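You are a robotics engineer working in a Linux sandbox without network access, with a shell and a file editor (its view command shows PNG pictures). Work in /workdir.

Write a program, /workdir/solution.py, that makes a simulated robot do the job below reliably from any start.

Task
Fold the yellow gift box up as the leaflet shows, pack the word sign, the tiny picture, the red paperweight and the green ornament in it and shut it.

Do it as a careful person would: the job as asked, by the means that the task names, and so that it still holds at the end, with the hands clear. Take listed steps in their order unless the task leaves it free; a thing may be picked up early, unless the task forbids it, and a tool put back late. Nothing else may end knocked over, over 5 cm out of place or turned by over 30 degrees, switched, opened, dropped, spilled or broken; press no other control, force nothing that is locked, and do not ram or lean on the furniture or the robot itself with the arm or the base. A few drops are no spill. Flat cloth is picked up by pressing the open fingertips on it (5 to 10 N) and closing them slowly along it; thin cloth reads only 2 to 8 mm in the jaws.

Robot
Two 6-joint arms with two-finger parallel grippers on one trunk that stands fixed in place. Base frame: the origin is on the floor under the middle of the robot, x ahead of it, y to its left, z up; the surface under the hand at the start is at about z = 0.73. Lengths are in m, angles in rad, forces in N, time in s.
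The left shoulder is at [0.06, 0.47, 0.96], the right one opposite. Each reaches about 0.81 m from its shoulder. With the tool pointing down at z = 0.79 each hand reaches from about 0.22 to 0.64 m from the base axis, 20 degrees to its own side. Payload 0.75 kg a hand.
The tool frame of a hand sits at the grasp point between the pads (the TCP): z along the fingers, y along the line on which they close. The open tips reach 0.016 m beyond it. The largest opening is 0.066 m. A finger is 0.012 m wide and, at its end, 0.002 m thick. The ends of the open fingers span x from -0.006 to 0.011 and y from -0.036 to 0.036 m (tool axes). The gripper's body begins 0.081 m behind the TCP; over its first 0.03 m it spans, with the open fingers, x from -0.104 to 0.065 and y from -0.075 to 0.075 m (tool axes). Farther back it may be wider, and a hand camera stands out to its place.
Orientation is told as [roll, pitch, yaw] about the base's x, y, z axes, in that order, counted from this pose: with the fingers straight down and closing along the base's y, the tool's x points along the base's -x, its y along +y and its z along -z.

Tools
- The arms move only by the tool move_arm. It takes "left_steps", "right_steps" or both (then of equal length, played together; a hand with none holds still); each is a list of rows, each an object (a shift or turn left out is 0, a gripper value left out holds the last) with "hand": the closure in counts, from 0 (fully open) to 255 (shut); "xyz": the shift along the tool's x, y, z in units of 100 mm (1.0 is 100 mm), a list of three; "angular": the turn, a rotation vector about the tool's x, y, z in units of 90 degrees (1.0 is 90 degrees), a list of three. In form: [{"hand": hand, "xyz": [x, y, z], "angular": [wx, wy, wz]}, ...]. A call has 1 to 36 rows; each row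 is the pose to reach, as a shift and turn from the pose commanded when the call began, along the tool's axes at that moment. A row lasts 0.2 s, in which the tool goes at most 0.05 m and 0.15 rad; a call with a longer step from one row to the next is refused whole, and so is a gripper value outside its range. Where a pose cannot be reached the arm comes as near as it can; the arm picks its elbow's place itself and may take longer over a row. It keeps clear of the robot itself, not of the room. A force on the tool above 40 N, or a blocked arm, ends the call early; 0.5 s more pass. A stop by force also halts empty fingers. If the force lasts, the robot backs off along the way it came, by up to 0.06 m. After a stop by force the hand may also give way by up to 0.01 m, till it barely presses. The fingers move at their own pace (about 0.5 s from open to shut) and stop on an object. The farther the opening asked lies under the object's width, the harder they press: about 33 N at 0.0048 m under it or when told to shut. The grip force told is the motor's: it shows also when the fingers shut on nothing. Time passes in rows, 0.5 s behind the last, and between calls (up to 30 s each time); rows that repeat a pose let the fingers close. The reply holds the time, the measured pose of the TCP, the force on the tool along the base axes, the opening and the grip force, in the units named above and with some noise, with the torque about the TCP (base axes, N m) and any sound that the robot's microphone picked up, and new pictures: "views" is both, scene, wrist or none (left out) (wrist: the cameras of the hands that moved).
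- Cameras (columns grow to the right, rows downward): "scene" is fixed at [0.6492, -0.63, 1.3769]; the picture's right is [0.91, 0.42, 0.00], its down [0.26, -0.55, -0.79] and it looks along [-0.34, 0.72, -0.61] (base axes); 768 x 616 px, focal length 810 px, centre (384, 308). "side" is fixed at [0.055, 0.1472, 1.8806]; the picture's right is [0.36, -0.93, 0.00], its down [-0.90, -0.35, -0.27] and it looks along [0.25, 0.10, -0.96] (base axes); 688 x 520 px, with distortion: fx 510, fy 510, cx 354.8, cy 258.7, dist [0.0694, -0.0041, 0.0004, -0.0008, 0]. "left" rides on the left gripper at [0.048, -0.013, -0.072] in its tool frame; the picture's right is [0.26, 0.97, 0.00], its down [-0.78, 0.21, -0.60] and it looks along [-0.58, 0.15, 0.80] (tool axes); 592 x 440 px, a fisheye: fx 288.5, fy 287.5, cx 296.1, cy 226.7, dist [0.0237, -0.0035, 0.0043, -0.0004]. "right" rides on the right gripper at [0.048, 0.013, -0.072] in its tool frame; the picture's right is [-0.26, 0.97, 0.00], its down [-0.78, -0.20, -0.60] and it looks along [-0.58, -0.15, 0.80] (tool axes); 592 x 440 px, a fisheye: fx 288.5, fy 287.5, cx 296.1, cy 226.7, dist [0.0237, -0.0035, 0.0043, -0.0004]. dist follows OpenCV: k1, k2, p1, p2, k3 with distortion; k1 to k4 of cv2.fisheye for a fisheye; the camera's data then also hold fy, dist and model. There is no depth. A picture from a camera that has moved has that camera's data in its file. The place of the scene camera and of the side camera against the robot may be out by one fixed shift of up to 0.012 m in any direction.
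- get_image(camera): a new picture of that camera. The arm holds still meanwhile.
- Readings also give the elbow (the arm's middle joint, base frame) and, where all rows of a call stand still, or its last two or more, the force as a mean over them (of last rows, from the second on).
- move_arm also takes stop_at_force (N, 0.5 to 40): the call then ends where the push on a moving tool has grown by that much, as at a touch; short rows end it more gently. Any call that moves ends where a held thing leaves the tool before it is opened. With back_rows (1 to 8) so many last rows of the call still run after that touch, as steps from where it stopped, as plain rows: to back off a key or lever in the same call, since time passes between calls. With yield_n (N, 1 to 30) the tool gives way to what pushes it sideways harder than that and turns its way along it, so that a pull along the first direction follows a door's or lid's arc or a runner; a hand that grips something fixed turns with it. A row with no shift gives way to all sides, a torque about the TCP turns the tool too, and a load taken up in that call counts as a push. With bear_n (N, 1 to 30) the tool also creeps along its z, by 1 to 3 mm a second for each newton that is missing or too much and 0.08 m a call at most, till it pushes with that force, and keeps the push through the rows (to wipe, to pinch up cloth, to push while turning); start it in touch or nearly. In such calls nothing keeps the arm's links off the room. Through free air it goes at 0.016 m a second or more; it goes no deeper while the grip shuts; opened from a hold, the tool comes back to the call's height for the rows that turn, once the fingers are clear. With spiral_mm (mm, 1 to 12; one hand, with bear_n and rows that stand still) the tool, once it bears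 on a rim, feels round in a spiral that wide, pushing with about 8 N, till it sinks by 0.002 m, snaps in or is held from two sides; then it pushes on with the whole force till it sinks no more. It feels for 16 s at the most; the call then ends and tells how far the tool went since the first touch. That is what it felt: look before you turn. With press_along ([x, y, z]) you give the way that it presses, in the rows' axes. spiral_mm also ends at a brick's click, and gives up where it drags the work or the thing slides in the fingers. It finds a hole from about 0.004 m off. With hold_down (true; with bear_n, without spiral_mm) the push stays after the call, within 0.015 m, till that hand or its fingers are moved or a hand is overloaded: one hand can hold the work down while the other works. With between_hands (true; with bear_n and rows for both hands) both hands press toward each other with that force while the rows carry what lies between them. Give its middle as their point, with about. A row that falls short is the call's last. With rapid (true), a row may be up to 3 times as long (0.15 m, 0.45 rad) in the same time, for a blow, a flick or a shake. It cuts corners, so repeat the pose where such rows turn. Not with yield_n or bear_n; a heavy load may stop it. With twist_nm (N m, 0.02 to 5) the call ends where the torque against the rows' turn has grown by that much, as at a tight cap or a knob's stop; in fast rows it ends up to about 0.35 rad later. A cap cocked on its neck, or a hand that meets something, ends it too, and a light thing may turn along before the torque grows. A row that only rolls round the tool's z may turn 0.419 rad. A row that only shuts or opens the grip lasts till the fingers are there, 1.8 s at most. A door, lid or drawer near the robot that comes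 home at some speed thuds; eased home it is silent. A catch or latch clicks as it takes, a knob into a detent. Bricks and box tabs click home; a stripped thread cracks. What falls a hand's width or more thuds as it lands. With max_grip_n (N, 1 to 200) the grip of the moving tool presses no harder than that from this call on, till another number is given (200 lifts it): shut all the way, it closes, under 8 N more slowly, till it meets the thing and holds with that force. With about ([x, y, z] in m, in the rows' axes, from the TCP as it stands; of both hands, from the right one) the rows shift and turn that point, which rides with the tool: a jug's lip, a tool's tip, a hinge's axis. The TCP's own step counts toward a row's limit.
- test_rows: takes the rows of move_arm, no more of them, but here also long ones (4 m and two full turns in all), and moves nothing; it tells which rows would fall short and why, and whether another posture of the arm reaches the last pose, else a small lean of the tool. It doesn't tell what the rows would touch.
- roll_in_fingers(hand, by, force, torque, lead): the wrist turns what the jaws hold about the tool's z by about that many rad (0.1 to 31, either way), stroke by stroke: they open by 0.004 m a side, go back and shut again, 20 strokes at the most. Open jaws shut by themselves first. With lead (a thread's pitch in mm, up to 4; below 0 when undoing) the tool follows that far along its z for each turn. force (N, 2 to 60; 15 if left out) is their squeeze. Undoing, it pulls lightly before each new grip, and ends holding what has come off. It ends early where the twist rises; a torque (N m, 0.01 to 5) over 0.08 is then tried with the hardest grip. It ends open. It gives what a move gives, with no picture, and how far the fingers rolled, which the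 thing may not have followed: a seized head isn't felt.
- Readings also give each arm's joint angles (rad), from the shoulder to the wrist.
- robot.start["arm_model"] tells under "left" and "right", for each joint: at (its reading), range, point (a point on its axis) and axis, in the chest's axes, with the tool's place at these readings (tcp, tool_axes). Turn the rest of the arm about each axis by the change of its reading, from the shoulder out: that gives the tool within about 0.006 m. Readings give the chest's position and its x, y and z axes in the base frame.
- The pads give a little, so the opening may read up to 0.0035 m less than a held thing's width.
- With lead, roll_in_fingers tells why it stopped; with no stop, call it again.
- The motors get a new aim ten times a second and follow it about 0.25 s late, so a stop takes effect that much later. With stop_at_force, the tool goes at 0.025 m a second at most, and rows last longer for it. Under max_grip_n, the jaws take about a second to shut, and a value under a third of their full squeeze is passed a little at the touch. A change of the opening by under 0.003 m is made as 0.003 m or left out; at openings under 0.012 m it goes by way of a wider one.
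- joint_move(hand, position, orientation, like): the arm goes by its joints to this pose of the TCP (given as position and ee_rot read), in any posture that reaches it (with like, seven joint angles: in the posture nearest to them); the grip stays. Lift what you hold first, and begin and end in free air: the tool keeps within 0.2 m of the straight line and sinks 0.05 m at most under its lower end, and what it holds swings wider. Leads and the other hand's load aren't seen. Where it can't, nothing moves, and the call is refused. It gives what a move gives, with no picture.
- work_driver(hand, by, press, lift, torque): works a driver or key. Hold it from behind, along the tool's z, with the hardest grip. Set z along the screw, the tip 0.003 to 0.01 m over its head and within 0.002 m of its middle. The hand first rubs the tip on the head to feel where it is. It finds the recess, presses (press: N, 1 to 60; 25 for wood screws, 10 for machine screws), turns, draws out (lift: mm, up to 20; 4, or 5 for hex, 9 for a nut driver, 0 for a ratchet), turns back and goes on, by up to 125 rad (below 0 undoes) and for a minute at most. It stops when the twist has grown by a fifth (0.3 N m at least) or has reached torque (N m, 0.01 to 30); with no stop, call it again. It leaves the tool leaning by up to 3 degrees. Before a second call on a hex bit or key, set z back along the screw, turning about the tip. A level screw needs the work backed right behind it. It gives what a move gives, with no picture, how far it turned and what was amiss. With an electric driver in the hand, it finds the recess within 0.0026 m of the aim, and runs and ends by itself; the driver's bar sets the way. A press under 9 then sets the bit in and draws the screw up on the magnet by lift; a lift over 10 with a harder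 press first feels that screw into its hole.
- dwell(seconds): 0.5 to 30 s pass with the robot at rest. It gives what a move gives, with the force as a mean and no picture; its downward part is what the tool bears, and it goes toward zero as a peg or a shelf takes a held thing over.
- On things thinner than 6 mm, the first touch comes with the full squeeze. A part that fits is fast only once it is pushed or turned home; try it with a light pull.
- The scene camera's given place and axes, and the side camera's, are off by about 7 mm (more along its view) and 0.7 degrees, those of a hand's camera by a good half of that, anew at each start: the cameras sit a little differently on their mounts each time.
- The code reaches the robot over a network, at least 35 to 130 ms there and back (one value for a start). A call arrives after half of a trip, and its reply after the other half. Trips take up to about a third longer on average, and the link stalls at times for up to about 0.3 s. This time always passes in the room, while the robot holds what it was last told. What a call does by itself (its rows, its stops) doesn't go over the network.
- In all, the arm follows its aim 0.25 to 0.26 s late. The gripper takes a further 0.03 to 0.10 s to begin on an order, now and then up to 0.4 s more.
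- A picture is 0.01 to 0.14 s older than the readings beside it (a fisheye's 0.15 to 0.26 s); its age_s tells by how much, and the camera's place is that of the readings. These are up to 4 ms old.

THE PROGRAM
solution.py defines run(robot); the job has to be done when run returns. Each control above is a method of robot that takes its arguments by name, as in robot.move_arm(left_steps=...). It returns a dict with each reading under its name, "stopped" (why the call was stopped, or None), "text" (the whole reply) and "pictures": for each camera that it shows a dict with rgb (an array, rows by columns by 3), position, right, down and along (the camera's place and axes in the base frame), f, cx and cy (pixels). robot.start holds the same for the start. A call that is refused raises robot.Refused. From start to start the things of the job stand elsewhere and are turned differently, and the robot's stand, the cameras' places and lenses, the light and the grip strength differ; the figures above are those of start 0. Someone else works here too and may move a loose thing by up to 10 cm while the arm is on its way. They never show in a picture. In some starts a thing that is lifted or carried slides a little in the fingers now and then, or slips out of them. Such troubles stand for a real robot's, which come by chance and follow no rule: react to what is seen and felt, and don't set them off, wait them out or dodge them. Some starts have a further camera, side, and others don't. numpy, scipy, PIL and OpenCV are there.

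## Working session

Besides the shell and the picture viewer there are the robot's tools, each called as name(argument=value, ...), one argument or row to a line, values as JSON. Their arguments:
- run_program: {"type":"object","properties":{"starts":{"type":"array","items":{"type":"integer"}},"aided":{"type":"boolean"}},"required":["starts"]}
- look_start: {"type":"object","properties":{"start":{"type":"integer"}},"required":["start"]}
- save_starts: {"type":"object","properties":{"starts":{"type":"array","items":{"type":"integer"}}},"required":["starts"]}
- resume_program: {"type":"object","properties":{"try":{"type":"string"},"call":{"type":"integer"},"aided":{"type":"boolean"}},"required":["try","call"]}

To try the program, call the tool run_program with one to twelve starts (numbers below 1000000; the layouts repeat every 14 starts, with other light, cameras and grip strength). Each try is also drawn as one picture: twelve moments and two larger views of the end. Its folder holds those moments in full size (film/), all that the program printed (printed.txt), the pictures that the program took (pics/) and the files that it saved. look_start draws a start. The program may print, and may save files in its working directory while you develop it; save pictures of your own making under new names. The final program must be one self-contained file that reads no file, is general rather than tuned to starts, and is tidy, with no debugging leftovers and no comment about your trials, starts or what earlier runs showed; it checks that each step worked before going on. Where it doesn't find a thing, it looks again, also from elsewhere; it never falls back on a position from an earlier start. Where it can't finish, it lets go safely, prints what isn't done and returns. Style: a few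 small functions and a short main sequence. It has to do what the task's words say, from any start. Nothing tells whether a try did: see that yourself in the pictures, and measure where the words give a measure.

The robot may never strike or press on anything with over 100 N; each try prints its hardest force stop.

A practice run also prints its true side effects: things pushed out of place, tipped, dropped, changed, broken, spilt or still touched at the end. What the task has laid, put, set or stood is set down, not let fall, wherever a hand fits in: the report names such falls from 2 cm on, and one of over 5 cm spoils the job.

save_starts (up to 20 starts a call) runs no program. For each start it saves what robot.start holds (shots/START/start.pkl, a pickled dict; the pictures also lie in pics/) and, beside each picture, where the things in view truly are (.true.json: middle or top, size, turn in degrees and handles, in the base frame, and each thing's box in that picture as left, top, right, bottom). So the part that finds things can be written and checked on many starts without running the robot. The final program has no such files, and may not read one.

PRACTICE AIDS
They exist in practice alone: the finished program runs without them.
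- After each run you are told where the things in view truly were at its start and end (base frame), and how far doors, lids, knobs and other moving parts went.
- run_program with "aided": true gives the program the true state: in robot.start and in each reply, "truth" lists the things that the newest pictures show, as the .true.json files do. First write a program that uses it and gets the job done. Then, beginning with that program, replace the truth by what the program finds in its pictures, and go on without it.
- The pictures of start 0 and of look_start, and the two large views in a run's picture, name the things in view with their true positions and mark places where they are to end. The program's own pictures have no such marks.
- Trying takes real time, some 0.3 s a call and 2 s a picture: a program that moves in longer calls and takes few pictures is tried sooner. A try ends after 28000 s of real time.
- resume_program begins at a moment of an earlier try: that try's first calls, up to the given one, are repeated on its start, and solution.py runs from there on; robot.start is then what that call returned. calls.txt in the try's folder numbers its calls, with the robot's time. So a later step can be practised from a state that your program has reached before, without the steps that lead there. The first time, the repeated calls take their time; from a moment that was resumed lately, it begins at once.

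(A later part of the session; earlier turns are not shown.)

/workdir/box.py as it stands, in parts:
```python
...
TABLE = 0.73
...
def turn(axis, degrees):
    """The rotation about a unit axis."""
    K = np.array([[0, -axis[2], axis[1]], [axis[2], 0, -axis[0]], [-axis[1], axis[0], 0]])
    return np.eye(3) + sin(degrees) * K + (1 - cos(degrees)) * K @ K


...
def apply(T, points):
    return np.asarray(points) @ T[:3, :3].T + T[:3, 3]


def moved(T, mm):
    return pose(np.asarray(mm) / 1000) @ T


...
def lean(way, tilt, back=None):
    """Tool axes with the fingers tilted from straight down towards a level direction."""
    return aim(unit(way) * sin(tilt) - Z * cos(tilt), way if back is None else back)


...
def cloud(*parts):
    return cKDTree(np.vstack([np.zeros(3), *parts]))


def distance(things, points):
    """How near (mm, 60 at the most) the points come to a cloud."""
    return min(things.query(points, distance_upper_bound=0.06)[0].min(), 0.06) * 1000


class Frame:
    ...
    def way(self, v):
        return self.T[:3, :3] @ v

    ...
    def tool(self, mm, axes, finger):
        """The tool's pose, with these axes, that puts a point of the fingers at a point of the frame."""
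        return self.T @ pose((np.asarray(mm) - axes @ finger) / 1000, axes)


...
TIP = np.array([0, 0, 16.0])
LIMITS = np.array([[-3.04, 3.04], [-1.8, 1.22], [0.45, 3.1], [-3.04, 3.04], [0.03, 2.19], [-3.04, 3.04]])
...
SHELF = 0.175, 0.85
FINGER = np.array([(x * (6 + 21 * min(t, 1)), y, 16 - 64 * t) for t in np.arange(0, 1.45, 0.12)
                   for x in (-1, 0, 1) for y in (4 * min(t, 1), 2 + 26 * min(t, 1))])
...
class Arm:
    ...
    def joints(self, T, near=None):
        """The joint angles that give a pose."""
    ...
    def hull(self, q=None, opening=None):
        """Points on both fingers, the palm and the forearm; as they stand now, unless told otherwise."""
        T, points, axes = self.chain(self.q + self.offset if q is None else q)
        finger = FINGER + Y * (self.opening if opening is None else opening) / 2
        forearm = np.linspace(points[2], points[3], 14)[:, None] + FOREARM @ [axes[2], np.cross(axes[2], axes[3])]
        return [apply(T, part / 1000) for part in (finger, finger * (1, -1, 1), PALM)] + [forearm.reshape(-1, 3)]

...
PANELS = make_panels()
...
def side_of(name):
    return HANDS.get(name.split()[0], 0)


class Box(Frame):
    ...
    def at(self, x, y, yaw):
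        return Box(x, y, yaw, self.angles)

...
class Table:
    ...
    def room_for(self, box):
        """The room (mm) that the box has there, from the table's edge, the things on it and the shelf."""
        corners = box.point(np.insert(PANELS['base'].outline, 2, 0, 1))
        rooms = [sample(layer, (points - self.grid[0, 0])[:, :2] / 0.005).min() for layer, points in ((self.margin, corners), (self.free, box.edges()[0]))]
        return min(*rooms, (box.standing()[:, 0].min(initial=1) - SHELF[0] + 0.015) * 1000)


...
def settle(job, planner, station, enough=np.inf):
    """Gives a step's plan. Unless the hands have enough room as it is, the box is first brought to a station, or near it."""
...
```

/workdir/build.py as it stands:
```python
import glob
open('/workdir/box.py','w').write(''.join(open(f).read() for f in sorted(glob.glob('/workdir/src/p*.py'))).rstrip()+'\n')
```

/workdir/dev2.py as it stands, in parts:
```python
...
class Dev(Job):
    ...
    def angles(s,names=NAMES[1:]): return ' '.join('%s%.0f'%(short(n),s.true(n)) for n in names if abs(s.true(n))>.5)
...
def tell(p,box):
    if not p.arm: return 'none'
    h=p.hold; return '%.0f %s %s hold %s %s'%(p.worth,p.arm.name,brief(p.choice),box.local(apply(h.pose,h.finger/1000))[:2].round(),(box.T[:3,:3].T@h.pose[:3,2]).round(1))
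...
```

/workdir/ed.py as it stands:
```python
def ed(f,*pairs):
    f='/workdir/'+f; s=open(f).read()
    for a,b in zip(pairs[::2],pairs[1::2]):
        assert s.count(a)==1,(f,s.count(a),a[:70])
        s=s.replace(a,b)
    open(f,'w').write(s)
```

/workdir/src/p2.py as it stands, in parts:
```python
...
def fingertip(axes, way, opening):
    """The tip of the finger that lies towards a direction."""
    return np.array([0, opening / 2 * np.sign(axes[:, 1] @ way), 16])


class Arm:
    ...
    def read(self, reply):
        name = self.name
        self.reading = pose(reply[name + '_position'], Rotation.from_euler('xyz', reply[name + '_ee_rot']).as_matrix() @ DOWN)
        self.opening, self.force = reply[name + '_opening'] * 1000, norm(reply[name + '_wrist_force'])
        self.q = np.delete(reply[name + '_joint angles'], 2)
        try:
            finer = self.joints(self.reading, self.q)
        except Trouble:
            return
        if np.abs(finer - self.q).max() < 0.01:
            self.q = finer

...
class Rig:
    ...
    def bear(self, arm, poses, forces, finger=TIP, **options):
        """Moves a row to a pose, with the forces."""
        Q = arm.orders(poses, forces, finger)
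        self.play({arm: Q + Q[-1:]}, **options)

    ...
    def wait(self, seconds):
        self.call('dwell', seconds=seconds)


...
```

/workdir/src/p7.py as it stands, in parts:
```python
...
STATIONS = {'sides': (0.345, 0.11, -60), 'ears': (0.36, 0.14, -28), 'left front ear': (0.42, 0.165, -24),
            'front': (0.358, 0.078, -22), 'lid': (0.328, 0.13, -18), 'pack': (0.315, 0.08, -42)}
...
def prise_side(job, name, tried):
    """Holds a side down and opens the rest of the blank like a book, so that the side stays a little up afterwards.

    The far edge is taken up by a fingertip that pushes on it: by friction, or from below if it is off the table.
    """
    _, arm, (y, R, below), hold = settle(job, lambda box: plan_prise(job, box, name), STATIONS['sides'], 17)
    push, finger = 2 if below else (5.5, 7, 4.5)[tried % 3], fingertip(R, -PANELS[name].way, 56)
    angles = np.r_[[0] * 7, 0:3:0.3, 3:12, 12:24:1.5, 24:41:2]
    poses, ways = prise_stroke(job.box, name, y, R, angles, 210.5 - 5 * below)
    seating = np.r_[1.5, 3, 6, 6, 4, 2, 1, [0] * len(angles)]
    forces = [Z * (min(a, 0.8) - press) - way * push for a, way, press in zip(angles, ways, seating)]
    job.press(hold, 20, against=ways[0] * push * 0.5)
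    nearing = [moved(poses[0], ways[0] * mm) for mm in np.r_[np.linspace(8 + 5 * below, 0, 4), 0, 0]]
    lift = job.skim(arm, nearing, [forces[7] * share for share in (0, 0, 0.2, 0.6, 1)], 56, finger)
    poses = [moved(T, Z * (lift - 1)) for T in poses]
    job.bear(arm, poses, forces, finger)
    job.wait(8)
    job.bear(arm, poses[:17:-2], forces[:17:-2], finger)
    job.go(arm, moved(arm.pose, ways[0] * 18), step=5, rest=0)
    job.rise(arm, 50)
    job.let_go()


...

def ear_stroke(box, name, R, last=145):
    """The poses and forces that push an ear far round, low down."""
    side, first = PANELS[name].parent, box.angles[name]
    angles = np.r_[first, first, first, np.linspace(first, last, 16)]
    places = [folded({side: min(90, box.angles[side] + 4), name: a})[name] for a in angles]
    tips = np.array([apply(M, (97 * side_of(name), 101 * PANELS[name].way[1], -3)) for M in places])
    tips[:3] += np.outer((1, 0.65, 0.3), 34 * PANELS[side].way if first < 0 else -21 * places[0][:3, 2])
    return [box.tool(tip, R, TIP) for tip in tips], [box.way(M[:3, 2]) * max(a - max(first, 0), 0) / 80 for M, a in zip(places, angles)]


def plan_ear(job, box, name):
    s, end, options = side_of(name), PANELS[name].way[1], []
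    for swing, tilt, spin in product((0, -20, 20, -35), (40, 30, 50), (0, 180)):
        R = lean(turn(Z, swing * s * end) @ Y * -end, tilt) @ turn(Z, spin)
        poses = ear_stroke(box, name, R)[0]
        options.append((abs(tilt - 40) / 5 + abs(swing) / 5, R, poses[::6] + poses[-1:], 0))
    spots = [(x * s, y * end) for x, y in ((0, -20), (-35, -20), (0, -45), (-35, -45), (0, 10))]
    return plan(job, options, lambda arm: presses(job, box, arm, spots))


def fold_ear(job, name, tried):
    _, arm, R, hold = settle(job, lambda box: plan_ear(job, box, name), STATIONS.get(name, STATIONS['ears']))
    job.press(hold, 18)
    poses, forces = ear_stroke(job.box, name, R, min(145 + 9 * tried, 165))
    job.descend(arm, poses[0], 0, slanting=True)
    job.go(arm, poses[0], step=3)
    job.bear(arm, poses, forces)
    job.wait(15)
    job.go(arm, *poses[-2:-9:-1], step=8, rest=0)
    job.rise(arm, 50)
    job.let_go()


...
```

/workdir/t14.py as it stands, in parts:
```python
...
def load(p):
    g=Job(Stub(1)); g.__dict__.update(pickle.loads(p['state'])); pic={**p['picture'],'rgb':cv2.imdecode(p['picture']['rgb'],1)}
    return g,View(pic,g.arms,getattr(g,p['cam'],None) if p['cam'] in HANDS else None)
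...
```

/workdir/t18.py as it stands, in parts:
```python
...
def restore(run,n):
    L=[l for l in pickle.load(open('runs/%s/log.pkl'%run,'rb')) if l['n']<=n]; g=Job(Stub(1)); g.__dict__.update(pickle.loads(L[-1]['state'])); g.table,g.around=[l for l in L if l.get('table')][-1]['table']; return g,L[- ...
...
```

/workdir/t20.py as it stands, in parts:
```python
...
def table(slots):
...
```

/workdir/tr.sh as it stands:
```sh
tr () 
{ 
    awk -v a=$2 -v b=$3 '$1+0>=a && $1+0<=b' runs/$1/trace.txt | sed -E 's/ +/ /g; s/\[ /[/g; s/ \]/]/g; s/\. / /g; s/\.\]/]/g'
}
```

```bash
cd /workdir && . ./tr.sh; tr 090_start1 36 56; echo; tr 090_start11 36 52; echo; tr 090_start0 78 92;  echo; tr 090_start0 112 128
```

```text
36 l r7 [-133.8 49.9 19.4] [-78.2 49.9 26.2] F [1 -1 4] o 56.0 g 0.1 miss [-0.8 -0.1 -0.6]
37 l r4 [-133.2 50.7 4.8] [-77.6 50.8 11.6] F [-6 1 4] o 56.0 g 0.0 miss [-0.2 0.7 -0.2]
38 l r5 [-131.2 50 -0.2] [-75.6 50 6.5] F [-6 1 5] o 56.0 g 0.0 miss [1.8 -0 0.7]
39 l r2 [-128.3 49.7 0.1] [-72.8 49.8 7.6] F [0 -0 -0] o 56.0 g 0.0 miss [4.5 -0.2 1.2]
40 l r2 [-130.2 49.8 0.1] [-74.6 49.8 7.1] F [4 -0 -5] o 56.0 g 0.1 miss [2.8 -0.2 0.6]
41 l r2 [-128.8 49.9 1.5] [-73.2 49.9 8.7] F [3 0 -7] o 56.0 g 0.1 miss [4.1 -0.1 1.7]
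42 l r2 [-128.2 49.1 0.6] [-72.6 49 7.6] F [-6 -0 2] o 56.0 g 0.1 miss [2.1 -0.9 0.7]
43 l r2 [-125.8 49.1 0.6] [-70.2 49 7.6] F [-6 -0 3] o 56.0 g 0.1 miss [1.8 -0.9 0.5]
44 l r2 [-124.7 48.8 0.9] [-68.8 49.1 7.9] F [-9 1 4] o 56.3 g 1.0 miss [0.4 -0.9 0.6]
45 l r2 [-124.7 48.9 1.1] [-68.3 49.3 7.9] F [-10 0 2] o 56.8 g 1.5 miss [0.7 -0.8 0.7]
46 l r2 [-124.4 49.1 1.2] [-67.7 49.4 8.1] F [-11 0 3] o 57.1 g 3.2 miss [1.1 -0.8 0.9]
47 l r36 [-99.7 48.6 93.3] [-44.2 48.8 101.1] F [-0 -1 -7] o 56.0 g 0.1 miss [-23.3 -1.2 -41.1]
48 l r8 [-75.1 48.6 134.2] [-19.6 48.6 141.4] F [-8 -0 -0] o 56.0 g 0.1 miss [1.5 -1.3 -0.4]
50 l r14 [-116.7 50 17.1] [-61.3 50 25.3] F [2 -1 4] o 56.0 g 0.0 miss [7.4 0.1 3.9]
51 l r4 [-132.4 50.4 17.8] [-77 50.4 26.4] F [7 -0 -6] o 56.0 g 0.0 miss [2.2 0.4 0.9]
52 l r1 [-133.9 50.3 17.5] [-78.5 50.3 25.9] F [0 -0 -6] o 56.0 g 0.1 miss [-1.5 -0 -0.4]
53 l r6 [-131 49.3 68.5] [-75.7 49.6 77.4] F [0 0 -8] o 56.0 g 0.1 miss [1.3 -0.9 0.8]
54 l r5 [-134.1 48.6 68.5] [-70.8 49.1 78.7] F [0 0 -7] o 64.1 g 0.0 miss [0.9 -0.6 0.7]
55 l r8 [-146.7 49.1 137.4] [-83.4 49.4 147.4] F [-0 -1 -6] o 64.1 g 0.1 miss [-0.6 -0.9 0.4]
56 l r15 [-168.4 158.8 233.8] [-121.6 114.9 234.7] F [2 1 -3] o 64.1 g 0.1 miss [0.3 -2.3 0.3]

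36 l r7 [-132.7 -1.2 19.7] [-77.3 -1.2 26.7] F [1 1 4] o 55.9 g 0.0 miss [0.1 -1.2 -0.2]
37 l r4 [-131.3 -0.2 6.2] [-75.8 -0.5 13.1] F [-6 -1 3] o 55.9 g 0.1 miss [1.6 -0.3 1.2]
38 l r5 [-130.6 0.1 -0.9] [-74.9 -0.1 6.2] F [-3 -1 8] o 56.2 g 0.2 miss [2.4 0 0.2]
39 l r2 [-130.9 0 -0.9] [-75.5 -0.2 6.1] F [-2 -0 1] o 55.9 g 0.1 miss [2 -0.1 0]
40 l r2 [-131 -0.1 -0.7] [-75.5 -0.3 6.2] F [2 0 -4] o 55.9 g 0.0 miss [1.9 -0.2 -0.3]
41 l r2 [-131.7 -0 0.3] [-76.2 -0.3 7.1] F [2 0 -7] o 55.9 g 0.1 miss [1.3 -0.2 0.3]
42 l r2 [-130.4 -0.4 -0.3] [-74.9 -0.5 6.5] F [-6 -0 3] o 55.9 g 0.0 miss [-0.1 -0.4 -0.3]
43 l r2 [-126.8 -0.1 0.2] [-71.3 -0.1 7.3] F [-7 -0 2] o 55.9 g 0.0 miss [0.8 -0.1 0]
44 l r2 [-123.8 -0.4 1.1] [-68.4 -0.4 8.2] F [-8 -1 2] o 55.9 g 0.0 miss [1 -0.4 0.9]
45 l r2 [-122.3 -0.5 1.4] [-66.6 -0.7 8.8] F [-8 -1 2] o 56.2 g 0.7 miss [2.6 -0.6 1.7]
46 l r2 [-122.1 -0.3 1.1] [-65.7 -0.9 8.5] F [-6 0 4] o 56.9 g 2.4 miss [3.2 -0.6 1.7]
47 l r36 [-101.5 -0.8 91.1] [-46.1 -1.3 98.9] F [0 1 -5] o 55.9 g 0.0 miss [-25.1 -1.1 -42.4]
48 l r8 [-75.7 0.3 132.9] [-20.3 -0.1 140.2] F [-9 -1 -2] o 55.9 g 0.1 miss [0.8 0 -0.8]
50 l r14 [-119.3 -2.5 15.9] [-63.9 -2.9 23.6] F [1 0 3] o 55.9 g 0.1 miss [5 -2.7 3.3]
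51 l r4 [-137.7 -3.8 13.4] [-82.3 -4.2 21.3] F [7 1 -5] o 55.9 g 0.0 miss [-0.5 -1.3 -2.3]
52 l r1 [-137.8 -3.8 12.9] [-82.5 -4.1 20.9] F [8 0 -5] o 55.9 g 0.1 miss [-0.2 0 -0.5]

78 l r2 [-131.4 -0.4 -0.5] [-76.3 -0.4 6.4] F [5 1 -5] o 55.6 g 0.1 miss [1.3 -0.4 -0.1]
79 l r2 [-131.4 -0.4 0.3] [-76.2 -0.4 7.2] F [4 1 -7] o 55.6 g 0.0 miss [1.3 -0.4 0.3]
80 l r2 [-128.1 -1 1.5] [-72.9 -1.1 8.7] F [-8 -1 3] o 55.6 g 0.1 miss [1.9 -1 1.7]
81 l r2 [-124.9 -0.9 0.7] [-69.8 -1 7.9] F [-7 -1 3] o 55.6 g 0.1 miss [2.4 -0.9 1.2]
82 l r2 [-124.6 0 -0.3] [-69.2 0 6.7] F [-11 -1 5] o 55.9 g 2.1 miss [0.3 0 0.2]
83 l r2 [-124.5 0.1 0.7] [-68.7 -0.4 7.6] F [-6 -0 -2] o 56.2 g 2.4 miss [0.6 -0.1 0.7]
84 l r2 [-124.3 0.3 0.7] [-68.1 0.3 7.7] F [-7 1 -1] o 56.7 g 3.8 miss [1 0.2 0.8]
85 l r36 [-104.6 0.5 90] [-48.8 0.4 97.3] F [-4 -0 -7] o 56.2 g 1.8 miss [-27.9 0.4 -44.3]
86 l r8 [-76.7 0.7 133.7] [-20.8 0.5 140.9] F [-15 -0 1] o 56.4 g 3.1 miss [0.1 0.5 -0.7]
88 l r14 [-123.6 0.1 13.1] [-67.6 -0.1 20.2] F [-5 0 6] o 56.4 g 3.3 miss [1.1 0.1 -0.3]
89 l r4 [-139.5 0.7 14.6] [-84.4 0.3 22.1] F [9 1 -5] o 55.6 g 0.1 miss [1.5 0.5 1.6]
90 l r1 [-137.7 1.3 15.9] [-82.6 0.9 23.9] F [8 1 -5] o 55.6 g 0.0 miss [1.6 0.6 1.5]
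91 l r6 [-137.8 2 66.3] [-82.8 1.4 74.5] F [-0 1 -7] o 55.6 g 0.1 miss [1.4 1.2 2.1]
92 l r5 [-140.2 2 66.9] [-77.5 1.3 76.3] F [-2 -0 -7] o 63.5 g 0.0 miss [1.4 -0 1.2]

112 r r2 [84.1 -1.7 14.6] [132.9 -24.9 0.1] F [-2 11 4] o 55.9 g 0.4 miss [0 0.2 0.9]
113 r r2 [84.2 -1.7 14.7] [132.8 -24.5 0.2] F [-1 8 -2] o 55.6 g 0.1 miss [0.1 0.5 0.6]
114 r r2 [84.2 -1.7 14.9] [132.8 -24.5 0.4] F [-2 14 -6] o 55.6 g 0.1 miss [0.1 0.5 0.4]
115 r r2 [83.7 -1.4 17.9] [132.3 -24.1 3.4] F [-2 13 -6] o 55.6 g 0.0 miss [-0.5 0.7 3]
116 r r2 [81.4 -0.6 17.4] [129.9 -23.5 2.9] F [4 -16 3] o 55.6 g 0.1 miss [-0.2 1.4 2.5]
117 r r2 [80.1 -0.1 17.1] [128.7 -23 2.6] F [4 -16 2] o 55.6 g 0.2 miss [1.3 1.9 2.5]
118 r r2 [79.7 0.4 16.5] [128.5 -22.8 2.1] F [5 -17 3] o 55.9 g 0.9 miss [3.6 2.3 2.4]
119 r r2 [78.9 0.7 16.7] [128.2 -22.4 2] F [8 -16 4] o 56.4 g 2.0 miss [3.1 2.6 2.7]
120 r r2 [78.5 0.8 16.8] [128 -22.4 1.9] F [10 -13 5] o 56.7 g 3.7 miss [2.8 2.7 3.1]
121 r r36 [50.4 -1.7 107.3] [99.4 -24.4 91.8] F [4 5 -5] o 56.2 g 0.7 miss [22.9 0.4 -41.1]
122 r r8 [20.8 -5.9 146.2] [69.9 -28.2 131.5] F [10 -18 -0] o 55.9 g 0.9 miss [-6.7 -3.5 -1.7]
124 r r14 [69.2 -3.5 29.7] [118.7 -26.6 14.5] F [5 1 4] o 56.7 g 3.3 miss [-6 -1.4 2.4]
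125 r r4 [87 -1.7 31.7] [135.4 -24.5 16.7] F [-4 19 -6] o 55.6 g 0.0 miss [-0.7 1.9 2.1]
126 r r1 [87 -2.1 32] [135.4 -24.9 17] F [0 -2 -4] o 55.6 g 0.1 miss [-0 -0.4 0.3]
127 r r6 [87.8 0.2 84.3] [136.3 -22.5 69.3] F [0 1 -7] o 55.6 g 0.1 miss [0.8 1.9 2.6]
128 r r5 [83.7 3.3 88.5] [139.3 -22.6 71.1] F [-1 -1 -5] o 63.7 g 0.0 miss [-0.5 1.5 3]
```

```bash
cd /workdir && cat ed.py t18.py | head -40; python3 - <<'E'
from ed import ed
ed('src/p2.py',"""        self.opening, self.force = reply[name + '_opening'] * 1000, norm(reply[name + '_wrist_force'])
""","""        self.opening, self.squeeze = reply[name + '_opening'] * 1000, reply[name + '_grasp_force']
        self.force = norm(reply[name + '_wrist_force'])
""")
ed('src/p7.py',"""    push, finger = 2 if below else (5.5, 7, 4.5)[tried % 3], fingertip(R, -PANELS[name].way, 56)
""","""    push, finger = 2 if below else 6, fingertip(R, -PANELS[name].way, 56)
""","""    poses = [moved(T, Z * (lift - 1)) for T in poses]
    job.bear(arm, poses, forces, finger)
    job.wait(8)
""","""    poses, more = [moved(T, Z * (lift - 1)) for T in poses], 0
    for part in np.array_split(range(len(poses)), 11):
        job.bear(arm, [poses[i] for i in part], [forces[i] - ways[i] * more for i in part], finger)
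        if not below and (arm.squeeze > 0.4 or angles[part[0]] == 0):
            more = np.clip(more + 4 - arm.squeeze, -2, 6)
    job.wait(8)
""")
E
python3 build.py; cat > t25.py <<'E'
from t18 import *
g,e=restore('090_start7',361)
print(g.box.x,g.box.y,g.box.yaw,{k:round(v) for k,v in g.box.angles.items() if abs(v)>1})
st=STATIONS['left front ear']
for dx,dy,dw in [(0,0,0),(15,0,0),(-15,0,0),(0,15,0),(0,-15,0),(0,0,7),(0,0,-7),(0,30,0),(30,0,0),(15,15,0),(15,15,7)]:
    b=g.box.at(*np.add(st,(dx/1e3,dy/1e3,dw))); p=plan_ear(g,b,'left front ear'); print(dx,dy,dw,'room %.0f'%g.table.room_for(b),tell(p,b))
E
python3 t25.py
```

```text
def ed(f,*pairs):
    f='/workdir/'+f; s=open(f).read()
    for a,b in zip(pairs[::2],pairs[1::2]):
        assert s.count(a)==1,(f,s.count(a),a[:70])
        s=s.replace(a,b)
    open(f,'w').write(s)
from dev2 import *
def restore(run,n):
    L=[l for l in pickle.load(open('runs/%s/log.pkl'%run,'rb')) if l['n']<=n]; g=Job(Stub(1)); g.__dict__.update(pickle.loads(L[-1]['state'])); g.table,g.around=[l for l in L if l.get('table')][-1]['table']; return g,L[-1]
if __name__=='__main__':
    job,l=restore('079_start2',9999); print(l['tag'],job.box.x,job.box.y,job.box.yaw,{k:(round(p.x,3),round(p.y,3),round(p.yaw)) for k,p in job.gifts.items()})
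    name='tiny picture'; gift,box=GIFTS[name],job.box; slot = Place(*box.point((*gift.slot, 0))[:2], box.yaw, CARD)
    things = cloud(box.standing(), *job.table.tall, *[place.solid(GIFTS[other]) for other, place in job.gifts.items() if other != name])
    for what,place,op in (('take',job.gifts[name],66),('put',slot,59)):
      for spin in (0,90,180,270):
        o=''
        for pitch in (-40,-30,-20,-10,0,10,20,30,40):
            best=(-99,0,0)
            for roll in (0,8,-8,16,-16,23,-23,30,-30):
                T=gripping(place,spin,pitch,roll,op); h,room=job.right.sweep([T,moved(T,Z*60)],op)
                if room>0:
                    w=min(room,20,3*distance(things,h))-abs(roll)/3
                    if w>best[0]: best=(w,roll,room)
            o+=' %9s'%('%.0f/%d/%.0f'%best if best[0]>-99 else '-')
        print(what,'%3d'%spin,o)
0.3630760661575118 0.14023857224955633 -28.00723744115721 {'left side': 81, 'left front ear': -38, 'left back ear': 94, 'right side': 87, 'right front ear': 94, 'right back ear': 94}
0 0 0 room 11 none
15 0 0 room -3 6 right [-0.2  0.6 -0.8]x-1 hold [ 0. 20.] [ 0.1 -0.1 -1. ]
-15 0 0 room 22 none
0 15 0 room 21 none
0 -15 0 room -1 none
0 0 7 room -6 4 right [-0.2  0.6 -0.8]x+1 hold [ 0. 20.] [ 0.2 -0.1 -1. ]
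0 0 -7 room 27 none
0 30 0 room 18 none
30 0 0 room -15 14 right [-0.3  0.7 -0.6]x-1 hold [ 0. 20.] [ 0.2 -0.  -1. ]
15 15 0 room 9 6 right [-0.2  0.6 -0.8]x-1 hold [ 0. 20.] [ 0.1 -0.1 -1. ]
15 15 7 room -10 10 right [-0.3  0.7 -0.6]x-1 hold [ 0. 20.] [ 0.2 -0.1 -1. ]
```

```bash
cd /workdir && python3 - <<'E'
from ed import ed
ed('src/p7.py','''def ear_stroke(box, name, R, last=145):
    """The poses and forces that push an ear far round, low down."""
    side, first = PANELS[name].parent, box.angles[name]
    angles = np.r_[first, first, first, np.linspace(first, last, 16)]
''','''def ear_stroke(box, name, swings, tilt, spin, last=145):
    """The poses and forces that push an ear far round, low down. The hand swings along, so that only its tip touches."""
    side, first, s, end = PANELS[name].parent, box.angles[name], side_of(name), PANELS[name].way[1]
    angles = np.r_[first, first, first, np.linspace(first, last, 16)]
    axes = [lean(turn(Z, np.interp(a, (15, 80), swings) * s * end) @ Y * -end, tilt) @ turn(Z, spin) for a in angles]
''','''    tips = np.array([apply(M, (97 * side_of(name), 101 * PANELS[name].way[1], -3)) for M in places])
''','''    tips = np.array([apply(M, (97 * s, 101 * end, -3)) for M in places])
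''','''    return [box.tool(tip, R, TIP) for tip in tips], [box.way(M[:3, 2]) * max(a - max(first, 0), 0) / 80 for M, a in zip(places, angles)]
''','''    forces = [box.way(M[:3, 2]) * max(a - max(first, 0), 0) / 80 for M, a in zip(places, angles)]
    return [box.tool(tip, R, TIP) for tip, R in zip(tips, axes)], forces
''','''    for swing, tilt, spin in product((0, -20, 20, -35), (40, 30, 50), (0, 180)):
        R = lean(turn(Z, swing * s * end) @ Y * -end, tilt) @ turn(Z, spin)
        poses = ear_stroke(box, name, R)[0]
        options.append((abs(tilt - 40) / 5 + abs(swing) / 5, R, poses[::6] + poses[-1:], 0))
''','''    best = -35 if box.angles[PANELS[name].parent] > 90 else 0
    for swings, tilt, spin in product(((-35, 0), (-20, 0), (0, 0), (20, 20), (20, 0), (-20, -20)), (40, 30, 50), (0, 180)):
        poses = ear_stroke(box, name, swings, tilt, spin)[0]
        options.append(((abs(tilt - 40) + abs(swings[0] - best) + abs(swings[1])) / 5, (swings, tilt, spin), poses[::6] + poses[-1:], 0))
''','''    _, arm, R, hold = settle(job, lambda box: plan_ear(job, box, name), STATIONS.get(name, STATIONS['ears']))
''','''    _, arm, choice, hold = settle(job, lambda box: plan_ear(job, box, name), STATIONS.get(name, STATIONS['ears']))
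''','''ear_stroke(job.box, name, R, min(''','''ear_stroke(job.box, name, *choice, min(''')
E
python3 build.py; cat > t25.py <<'E'
from t18 import *
g,e=restore('090_start7',361)
name='left front ear'
st=STATIONS[name]; b=g.box.at(*st)
for arm in g.arms:
  for swings,tilt,spin in product(((-20,0),(0,0),(20,20),(35,35),(35,10)),(20,30,40,50),(0,180,90,-90)):
    poses=ear_stroke(b,name,swings,tilt,spin)[0]; poses=poses[::6]+poses[-1:]
    try: Q=np.array([arm.joints(T) for T in poses])
    except Trouble: continue
    sl=np.minimum((Q-LIMITS[:,0]).min(0),(LIMITS[:,1]-Q).min(0)); H=np.array([np.vstack(arm.hull(q,0)) for q in Q])
    shelf=np.maximum(H[...,0]-SHELF[0],H[...,2]-SHELF[1]).min()*1e3; jump=np.abs(np.diff(Q,axis=0)).max()
    if sl.min()>-.1 and shelf>-10 and jump<1.5: print(arm.name,swings,tilt,spin,'slack',sl.argmin(),round(sl.min()*150),'shelf %.0f'%shelf,'things %.0f'%distance(cloud(*g.around),H),'jump %.1f'%jump,'table %.0f'%((H[:,2*len(FINGER):,2].min()-TABLE)*1e3))
E
python3 t25.py
```

```text
left (0, 0) 20 90 slack 1 66 shelf -8 things 60 jump 0.2 table 70
left (20, 20) 20 0 slack 5 43 shelf -5 things 60 jump 0.2 table 69
left (20, 20) 20 180 slack 1 59 shelf -5 things 60 jump 0.2 table 75
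left (20, 20) 20 90 slack 1 59 shelf 7 things 60 jump 0.2 table 70
left (20, 20) 30 0 slack 5 37 shelf -6 things 60 jump 0.3 table 53
left (20, 20) 30 180 slack 1 41 shelf -6 things 60 jump 0.3 table 48
left (20, 20) 30 90 slack 1 41 shelf 6 things 60 jump 0.3 table 51
left (20, 20) 40 0 slack 1 19 shelf -7 things 60 jump 0.3 table 35
left (20, 20) 40 180 slack 1 19 shelf -7 things 53 jump 0.3 table 20
left (20, 20) 40 90 slack 1 19 shelf 5 things 59 jump 0.3 table 31
left (20, 20) 50 0 slack 1 -8 shelf -8 things 60 jump 0.4 table 16
left (20, 20) 50 180 slack 1 -8 shelf -8 things 40 jump 0.4 table -9
left (20, 20) 50 90 slack 1 -8 shelf 4 things 43 jump 0.4 table 10
left (35, 35) 20 0 slack 5 18 shelf 2 things 60 jump 0.3 table 69
left (35, 35) 20 180 slack 1 54 shelf 3 things 60 jump 0.3 table 75
left (35, 35) 20 90 slack 1 54 shelf 14 things 60 jump 0.3 table 70
left (35, 35) 30 0 slack 5 15 shelf 5 things 60 jump 0.3 table 53
left (35, 35) 30 180 slack 1 34 shelf 6 things 45 jump 0.3 table 48
left (35, 35) 30 90 slack 1 34 shelf 16 things 60 jump 0.3 table 51
left (35, 35) 40 0 slack 1 7 shelf 8 things 60 jump 0.3 table 35
left (35, 35) 40 180 slack 1 7 shelf 9 things 27 jump 0.3 table 20
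left (35, 35) 40 90 slack 1 7 shelf 19 things 60 jump 0.3 table 31
left (35, 10) 20 0 slack 5 18 shelf 2 things 60 jump 0.3 table 69
left (35, 10) 20 180 slack 1 61 shelf 3 things 60 jump 0.3 table 75
left (35, 10) 20 90 slack 1 61 shelf 14 things 60 jump 0.3 table 70
left (35, 10) 30 0 slack 5 15 shelf 5 things 60 jump 0.3 table 53
left (35, 10) 30 180 slack 1 42 shelf 6 things 60 jump 0.3 table 48
left (35, 10) 30 90 slack 1 42 shelf 16 things 60 jump 0.3 table 51
left (35, 10) 40 0 slack 5 14 shelf 8 things 60 jump 0.3 table 35
left (35, 10) 40 180 slack 1 19 shelf 9 things 51 jump 0.3 table 20
left (35, 10) 40 90 slack 1 19 shelf 19 things 60 jump 0.3 table 31
left (35, 10) 50 0 slack 1 -11 shelf 11 things 60 jump 0.5 table 16
left (35, 10) 50 180 slack 1 -11 shelf 11 things 32 jump 0.5 table -9
left (35, 10) 50 90 slack 1 -11 shelf 22 things 43 jump 0.5 table 10
right (20, 20) 30 0 slack 1 9 shelf -6 things 60 jump 0.4 table 53
right (20, 20) 30 180 slack 1 9 shelf -6 things 60 jump 0.4 table 48
right (20, 20) 30 90 slack 1 9 shelf 6 things 60 jump 0.4 table 51
right (20, 20) 40 0 slack 1 23 shelf -7 things 60 jump 0.3 table 35
right (20, 20) 40 180 slack 1 23 shelf -7 things 53 jump 0.3 table 20
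right (20, 20) 40 90 slack 1 23 shelf 5 things 59 jump 0.3 table 31
right (20, 20) 50 0 slack 1 27 shelf -8 things 60 jump 0.4 table 16
right (20, 20) 50 180 slack 1 27 shelf -8 things 40 jump 0.4 table -9
right (20, 20) 50 90 slack 1 27 shelf 4 things 43 jump 0.4 table 10
right (35, 35) 30 0 slack 1 -10 shelf 5 things 60 jump 0.5 table 53
right (35, 35) 30 180 slack 1 -10 shelf 6 things 45 jump 0.5 table 48
right (35, 35) 30 90 slack 1 -10 shelf 16 things 60 jump 0.5 table 51
right (35, 35) 40 0 slack 1 8 shelf 8 things 60 jump 0.3 table 35
right (35, 35) 40 180 slack 1 8 shelf 9 things 27 jump 0.3 table 20
right (35, 35) 40 90 slack 1 8 shelf 19 things 60 jump 0.3 table 31
right (35, 35) 50 0 slack 1 13 shelf 11 things 58 jump 0.3 table 16
right (35, 35) 50 180 slack 1 13 shelf 11 things 9 jump 0.3 table -9
right (35, 35) 50 90 slack 1 13 shelf 22 things 45 jump 0.3 table 10
right (35, 10) 30 0 slack 1 14 shelf 5 things 60 jump 0.5 table 53
right (35, 10) 30 180 slack 1 14 shelf 6 things 60 jump 0.5 table 48
right (35, 10) 30 90 slack 1 14 shelf 16 things 60 jump 0.5 table 51
right (35, 10) 40 0 slack 1 27 shelf 8 things 60 jump 0.5 table 35
right (35, 10) 40 180 slack 1 27 shelf 9 things 51 jump 0.5 table 20
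right (35, 10) 40 90 slack 1 27 shelf 19 things 60 jump 0.5 table 31
right (35, 10) 50 0 slack 4 24 shelf 11 things 60 jump 0.6 table 16
right (35, 10) 50 180 slack 4 24 shelf 11 things 32 jump 0.6 table -9
right (35, 10) 50 90 slack 4 24 shelf 22 things 43 jump 0.6 table 10
```

```bash
cd /workdir && python3 lg.py 090 10,3,4,6 shut_lid | cut -c1-420; . ./tr.sh; tr 090_start10 976 996; echo; grep -n "swing_lid\|tuck_in" runs/090_start3/log.txt; ls runs/090_start10/film
```

```text
--- start 10
shut_lid lid@960 swing_lid@960 w24l [IW 99/107 BW 7/6 LID 4/4 c84] tuck_in@992 !! hands within 9 mm at call 992 held(BW53 LID41 TK57 RW103) held(BW46 LID36 TK55 RW103) FAILED Trouble('the box is not to be made out') [('drive', 98), ('main', 4), ('shut', 1771), ('attempt', 1731), ('observe', 58), ('observe', 1025)]
--- start 3
shut_lid lid@829 swing_lid@829 w24l [BW 5/6 LID 6/4 c84] tuck_in@864 !! hands within 9 mm at call 864 held(FW89 IW102 BW87 LID96 TK84 RW103) held(FW89 IW102 BW87 LID96 TK84 RW103) [BW 87/87 LID 95/96 TK 26/84 LBE 98/90 c75] end FW89 WT77 IW102 BW87 LID96 TK84 LS90 LFE90 LBE90 LW96 RS90 RFE90 RBE89 RW103 (0.314 0.063 -43.0 tilt 0) open 65.5 65.6
end@909
--- start 4
shut_lid lid@846 swing_lid@846 w23l [BW 5/6 LID 6/4 c83] tuck_in@881 !! hands within 9 mm at call 881 held(FW89 IW101 BW88 LID95 TK84) held(FW89 IW101 BW87 LID96 TK84) [BW 87/87 LID 96/96 TK 89/84 c72] end FW89 WT78 IW101 BW87 LID96 TK84 LS90 LFE90 LBE89 LW94 RS90 RFE90 RBE89 RW95 (0.317 0.072 -43.0 tilt 0) open 66.0 66.0
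end@926
--- start 6
shut_lid lid@806 swing_lid@806 w24l [BW 9/7 LID 3/4 c83] tuck_in@833 !! hands within 10 mm at call 833 held(FW90 IW104 BW89 LID94 TK86 RW103) held(FW90 IW104 BW88 LID95 TK85 RW103) [BW 87/88 LID 95/95 TK 89/85 c76] end FW90 WT75 IW104 BW88 LID95 TK85 LS90 LFE90 LBE91 LW90 RS90 RFE90 RBE89 RW103 (0.310 0.069 -43.0 tilt 0) open 66.1 65.7
end@878
976 l r2 [-103.9 214.4 5.2] F [-5 -3 7] o 0.0 g 26.1 miss [2.3 -0.3 2.5]
977 l r2 [-104 214.3 5.3] F [-2 -2 -2] o 0.0 g 25.0 miss [2.2 -0.4 2.2]
978 l r2 [-103.9 214.4 5.4] F [0 0 -5] o 0.0 g 25.1 miss [2.2 -0.3 1.9]
979 l r2 [-104.3 214.2 5.4] F [2 1 -8] o 0.0 g 25.0 miss [1.9 -0.4 1.5]
980 l r2 [-104.3 214.3 5.5] F [3 1 -7] o 0.0 g 25.6 miss [1.9 -0.4 1.2]
981 l r2 [-104.2 214.3 5.6] F [5 3 -6] o 0.0 g 25.1 miss [2 -0.3 0.9]
982 l r2 [-104.6 214.2 6.3] F [6 3 -8] o 0.0 g 25.8 miss [1.5 -0.4 1.2]
983 l r2 [-97.8 213.4 7] F [-6 -3 4] o 0.0 g 26.1 miss [1.1 -1.2 1.9]
984 l r2 [-90.8 214.5 5.8] F [-5 -3 5] o 0.0 g 25.3 miss [0.9 -0.1 1]
985 l r2 [-84.6 216.3 6.2] F [-8 -3 4] o 0.0 g 25.7 miss [-0.2 1.6 1.1]
986 l r2 [-78.9 218.6 6.3] F [-9 -2 5] o 0.0 g 25.3 miss [-1.7 3.9 1.1]
987 l r33 [-38 18.8 133.9] F [2 3 4] o 0.0 g 25.4 miss [1.1 5.8 0.8]
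989 r r2 [53.3 -62.9 26.6] [53.3 -71.2 26.6] F [0 -12 2] o 8.3 g 32.6 miss [1.4 -0.5 -1.3]
990 r r6 [51.6 -55.7 30.4] [51.6 -76.2 30.4] F [1 5 -2] o 20.5 g 0.8 miss [-0.3 0.6 2.6]
991 r r12 [143.1 -77.4 90] [143.2 -97.4 90] F [2 12 -5] o 20.0 g 0.0 miss [-1.6 -0.9 -0.7]
992 l r11 [-36.7 15.2 81.9] F [1 -1 6] o 0.0 g 25.1 miss [2.3 3.1 2.5]
993 r r11 [78 -2 146.4] [72.3 -67.5 146.4] F [9 -14 -0] o 65.8 g 0.1 miss [39.7 8.8 -0]
995 r r7 [70.9 -6.4 99] [65.9 -72 99.5] F [7 -3 3] o 65.8 g 0.1 miss [33.1 4.4 -2.2]
996 r r10 [35.3 -10.8 71.9] [35 -76.6 72.1] F [2 -2 3] o 65.8 g 0.0 miss [0.1 0 0.5]

108:== swing_lid : call 829, 2518 s, real 2775 (moves 2288 pics 133)
111:== tuck_in : call 864, 2601 s, real 2867 (moves 2370 pics 135)
00_0s.png
01_75s.png
02_160s.png
03_419s.png
04_730s.png
05_945s.png
06_1226s.png
07_1590s.png
08_2058s.png
09_2540s.png
10_2975s.png
11_3146s.png
```

```bash
cd /workdir && . ./tr.sh; tr 090_start10 961 975 | cut -c1-130; echo; tr 090_start3 858 868; echo; tr 090_start4 875 885;  echo; tr 090_start6 827 837; ls runs/090_start10/pics | tail -12
```

```text
961 r r14 [95.3 -42.5 90.1] [95.3 -88.3 89.9] F [-0 -7 4] o 45.8 g 0.0 miss [0.3 1.6 0.7]
962 r r7 [64.3 -45.4 43.4] [64.3 -91.2 43.4] F [1 0 4] o 45.8 g 0.0 miss [0.9 -1.1 -0.9]
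963 r r4 [54.3 -42.2 33.5] [54.2 -88 33.4] F [1 -11 3] o 45.8 g 0.1 miss [-0.6 2 1.4]
964 r r4 [52.4 -44.4 27.4] [52.4 -90.2 27.4] F [1 2 4] o 45.8 g 0.0 miss [0.3 -0.2 -0.4]
965 r r6 [52 -63.2 27.2] [51.9 -71.5 27.2] F [-0 4 4] o 8.3 g 33.1 miss [-0 -0.3 -0.8]
966 r r4 [52 -63.4 27] [52 -71.7 27] F [-2 3 16] o 8.3 g 33.2 miss [-0 -0.4 -0.8]
967 l r18 [-34.4 103.6 155.4] [-42.1 38 155.1] F [-8 1 1] o 66.0 g 0.0 miss [-0.5 0.1 -1.3]
969 l r16 [-106.8 76.5 145] [-91.1 12.3 144.5] F [9 -4 -2] o 66.0 g 0.1 miss [0.9 2 -0.1]
971 l r36 [-105.6 208.5 80.3] F [-0 -0 3] o 0.0 g 25.3 miss [0.9 -6 1.9]
972 l r3 [-103.9 211.3 79.4] F [-0 1 5] o 0.0 g 24.9 miss [2.2 -3.2 0.9]
973 l r7 [-103.4 213.2 24.6] F [-5 -4 5] o 0.0 g 25.7 miss [2.7 -1.4 1]
974 l r5 [-103.8 214.6 8.9] F [-5 -3 4] o 0.0 g 24.9 miss [2.3 -0.1 0.5]
975 l r5 [-103.9 214.4 5.2] F [-10 -5 16] o 0.0 g 25.4 miss [2.2 -0.3 2.7]

858 l r2 [-78.3 218.4 7] F [-7 -2 4] o 0.0 g 25.3 miss [-1.2 3.5 0.2]
859 l r33 [-37.6 17.7 134.7] F [-0 2 4] o 0.0 g 25.4 miss [1.4 4.7 1.5]
861 r r2 [53.1 -62 26.3] [53 -70.4 26.3] F [1 8 -8] o 8.4 g 32.6 miss [1.6 0.5 -1.6]
862 r r6 [52.4 -56.4 27.5] [52.3 -75.8 27.6] F [0 13 -5] o 19.4 g 0.1 miss [0.9 0.5 -0.4]
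863 r r12 [143.2 -77.5 91.7] [143.2 -96.9 91.6] F [2 12 -5] o 19.4 g 0.0 miss [-1.1 -0.5 1]
864 l r11 [-36.6 13.9 82.4] F [1 1 4] o 0.0 g 25.6 miss [2.4 1.9 2.8]
865 r r11 [35.7 -11.7 144.7] [35.8 -77.6 145] F [3 -16 -2] o 65.9 g 0.0 miss [0.6 -0.8 -1.6]
867 r r6 [34 -11.1 100.9] [34.1 -77 101] F [0 3 3] o 65.9 g 0.1 miss [-0.9 -0.3 -0.6]
868 r r7 [33.9 -10.2 72.5] [34.1 -76 72.5] F [-1 3 5] o 65.8 g 0.2 miss [-1 0.6 1]

875 l r2 [-83 216.8 5.2] F [-13 -4 13] o 0.0 g 19.2 miss [-5.7 1.9 -1.1]
876 l r33 [-40.5 17 132] F [0 2 4] o 0.0 g 19.3 miss [-1.3 4.2 -1.1]
878 r r3 [53.9 -65 25.9] [53.8 -73.7 25.9] F [1 12 -7] o 8.7 g 24.1 miss [2.7 -0.8 -1.9]
879 r r6 [52.4 -59.3 27] [52.1 -78.8 27.1] F [-0 11 -7] o 19.5 g 0.1 miss [1.2 -0.6 -0.8]
880 r r12 [141.9 -80.2 91.2] [141.9 -99.7 91.3] F [2 11 -4] o 19.5 g 0.0 miss [-2.1 -1.2 0.6]
881 l r11 [-39.9 13.6 80.1] F [2 1 4] o 0.0 g 18.7 miss [-0.7 1.7 0.7]
882 r r11 [37.2 -11.3 145.7] [37.1 -77 145.8] F [3 -14 -2] o 65.7 g 0.1 miss [1.9 -0.4 -0.7]
884 r r6 [34.4 -12.7 100.5] [34.4 -78.4 101] F [-0 2 4] o 65.7 g 0.1 miss [-0.6 -1.7 -0.7]
885 r r7 [34.7 -10.5 72.4] [34.5 -76.2 72] F [0 2 4] o 65.7 g 0.1 miss [-0.5 0.2 0.7]

827 l r2 [-75.7 220.6 6.1] F [-8 -2 5] o 0.0 g 17.9 miss [1.4 6 1.7]
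828 l r33 [-37.9 18 134] F [1 2 5] o 0.0 g 17.2 miss [1.1 5.2 0.9]
830 r r2 [51.7 -64 28.6] [51.6 -72.7 28.7] F [2 -9 5] o 8.7 g 24.2 miss [1.4 -0.3 0.8]
831 r r6 [50.6 -57.6 28.5] [50.4 -77 28.5] F [1 -8 3] o 19.4 g 0.2 miss [0.2 0.6 0.6]
832 r r12 [141.5 -80.8 90.6] [141.4 -100.2 90.7] F [1 9 -5] o 19.4 g 0.1 miss [-1.8 -2.2 -0]
833 l r11 [-37.5 12.5 81.4] F [-0 1 4] o 0.0 g 17.0 miss [1.6 0.6 1.9]
834 r r11 [37.1 -9.8 148.1] [36.9 -75.2 147.9] F [3 -14 -1] o 65.4 g 0.1 miss [1.9 1.2 1.5]
836 r r7 [34.2 -11.3 99.4] [34 -76.7 99.2] F [-1 1 3] o 65.4 g 0.1 miss [-1 -0.4 -2.2]
837 r r7 [33.5 -11.6 73.4] [33.5 -77 73.1] F [-1 1 4] o 65.4 g 0.1 miss [-1.5 -0.6 1.8]
966_right.json
966_right.png
968_right.json
968_right.png
970_right.json
970_right.png
989_right.json
989_right.png
991_right.json
991_right.png
993_right.json
993_right.png
```

```bash
cd /workdir && cat mont.py; ls runs/090_start10/pics | tail -24 | grep png | tr '\n' ' '; cat > t26.py <<'E'
import pickle,cv2,numpy as np,sys
P=pickle.load(open('runs/%s/pics.pkl'%sys.argv[1],'rb')); ns=eval(sys.argv[2])
ims=[]
for p in P:
    if p['n'] in ns:
        im=cv2.imdecode(p['picture']['rgb'],1)[...,::-1].copy(); im=cv2.resize(im,(592,440)); cv2.putText(im,'%d %s'%(p['n'],p['cam']),(5,20),0,.7,(0,0,255),2); ims.append(im)
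        t=p['truth']; b=t.get('yellow gift box',{}); print(p['n'],p['cam'],b.get('centre'),b.get('yaw'),b.get('tilt'),{k:round(v['now']) for k,v in t.items() if 'now' in v and k in('front wall','wall top','inner wall','back wall','lid','lid flap','left lid wing','right lid wing')})
while len(ims)%2: ims.append(ims[0]*0)
cv2.imwrite('pics/m.png',np.vstack([np.hstack(ims[i:i+2]) for i in range(0,len(ims),2)]))
E
python3 t26.py 090_start10 "range(970,1030)"
```

```text
import cv2, numpy as np, sys
def mont(paths,out,cols=2,w=None,labels=None):
    ims=[cv2.imread(p) if isinstance(p,str) else p for p in paths]
    w=w or ims[0].shape[1]
    ims=[cv2.resize(i,(w,int(i.shape[0]*w/i.shape[1])),interpolation=cv2.INTER_AREA if w<i.shape[1] else cv2.INTER_CUBIC) for i in ims]
    h=max(i.shape[0] for i in ims)
    ims=[np.pad(i,((0,h-i.shape[0]),(0,0),(0,0))) for i in ims]
    for k,(i,p) in enumerate(zip(ims,paths)):
        t=labels[k] if labels else (p.split('/')[-1][:-4] if isinstance(p,str) else str(k))
        cv2.putText(i,t,(4,16),0,0.55,(0,0,255),2)
    while len(ims)%cols: ims.append(np.zeros_like(ims[0]))
    cv2.imwrite(out,np.vstack([np.hstack(ims[i:i+cols]) for i in range(0,len(ims),cols)]))
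if __name__=='__main__':
    mont(sys.argv[3:],'pics/m.png',int(sys.argv[1]),int(sys.argv[2]))
911_right.png 921_right.png 923_right.png 942_right.png 944_right.png 946_right.png 966_right.png 968_right.png 970_right.png 989_right.png 991_right.png 993_right.png 970 left [0.314, 0.08, 0.732] -42.0 0 {'back wall': 6, 'left lid wing': 94, 'lid': 4, 'front wall': 90, 'right lid wing': 103, 'inner wall': 107, 'lid flap': 59, 'wall top': 73}
994 right [0.352, 0.092, 0.774] -11.0 30 {'back wall': 91, 'left lid wing': 95, 'lid': 68, 'front wall': 86, 'right lid wing': 103, 'inner wall': 62, 'lid flap': 52, 'wall top': 48}
1019 scene [0.288, 0.133, 0.731] -20.0 0 {'back wall': 53, 'left lid wing': 95, 'lid': 41, 'front wall': 50, 'right lid wing': 103, 'inner wall': 71, 'lid flap': 57, 'wall top': 54}
```

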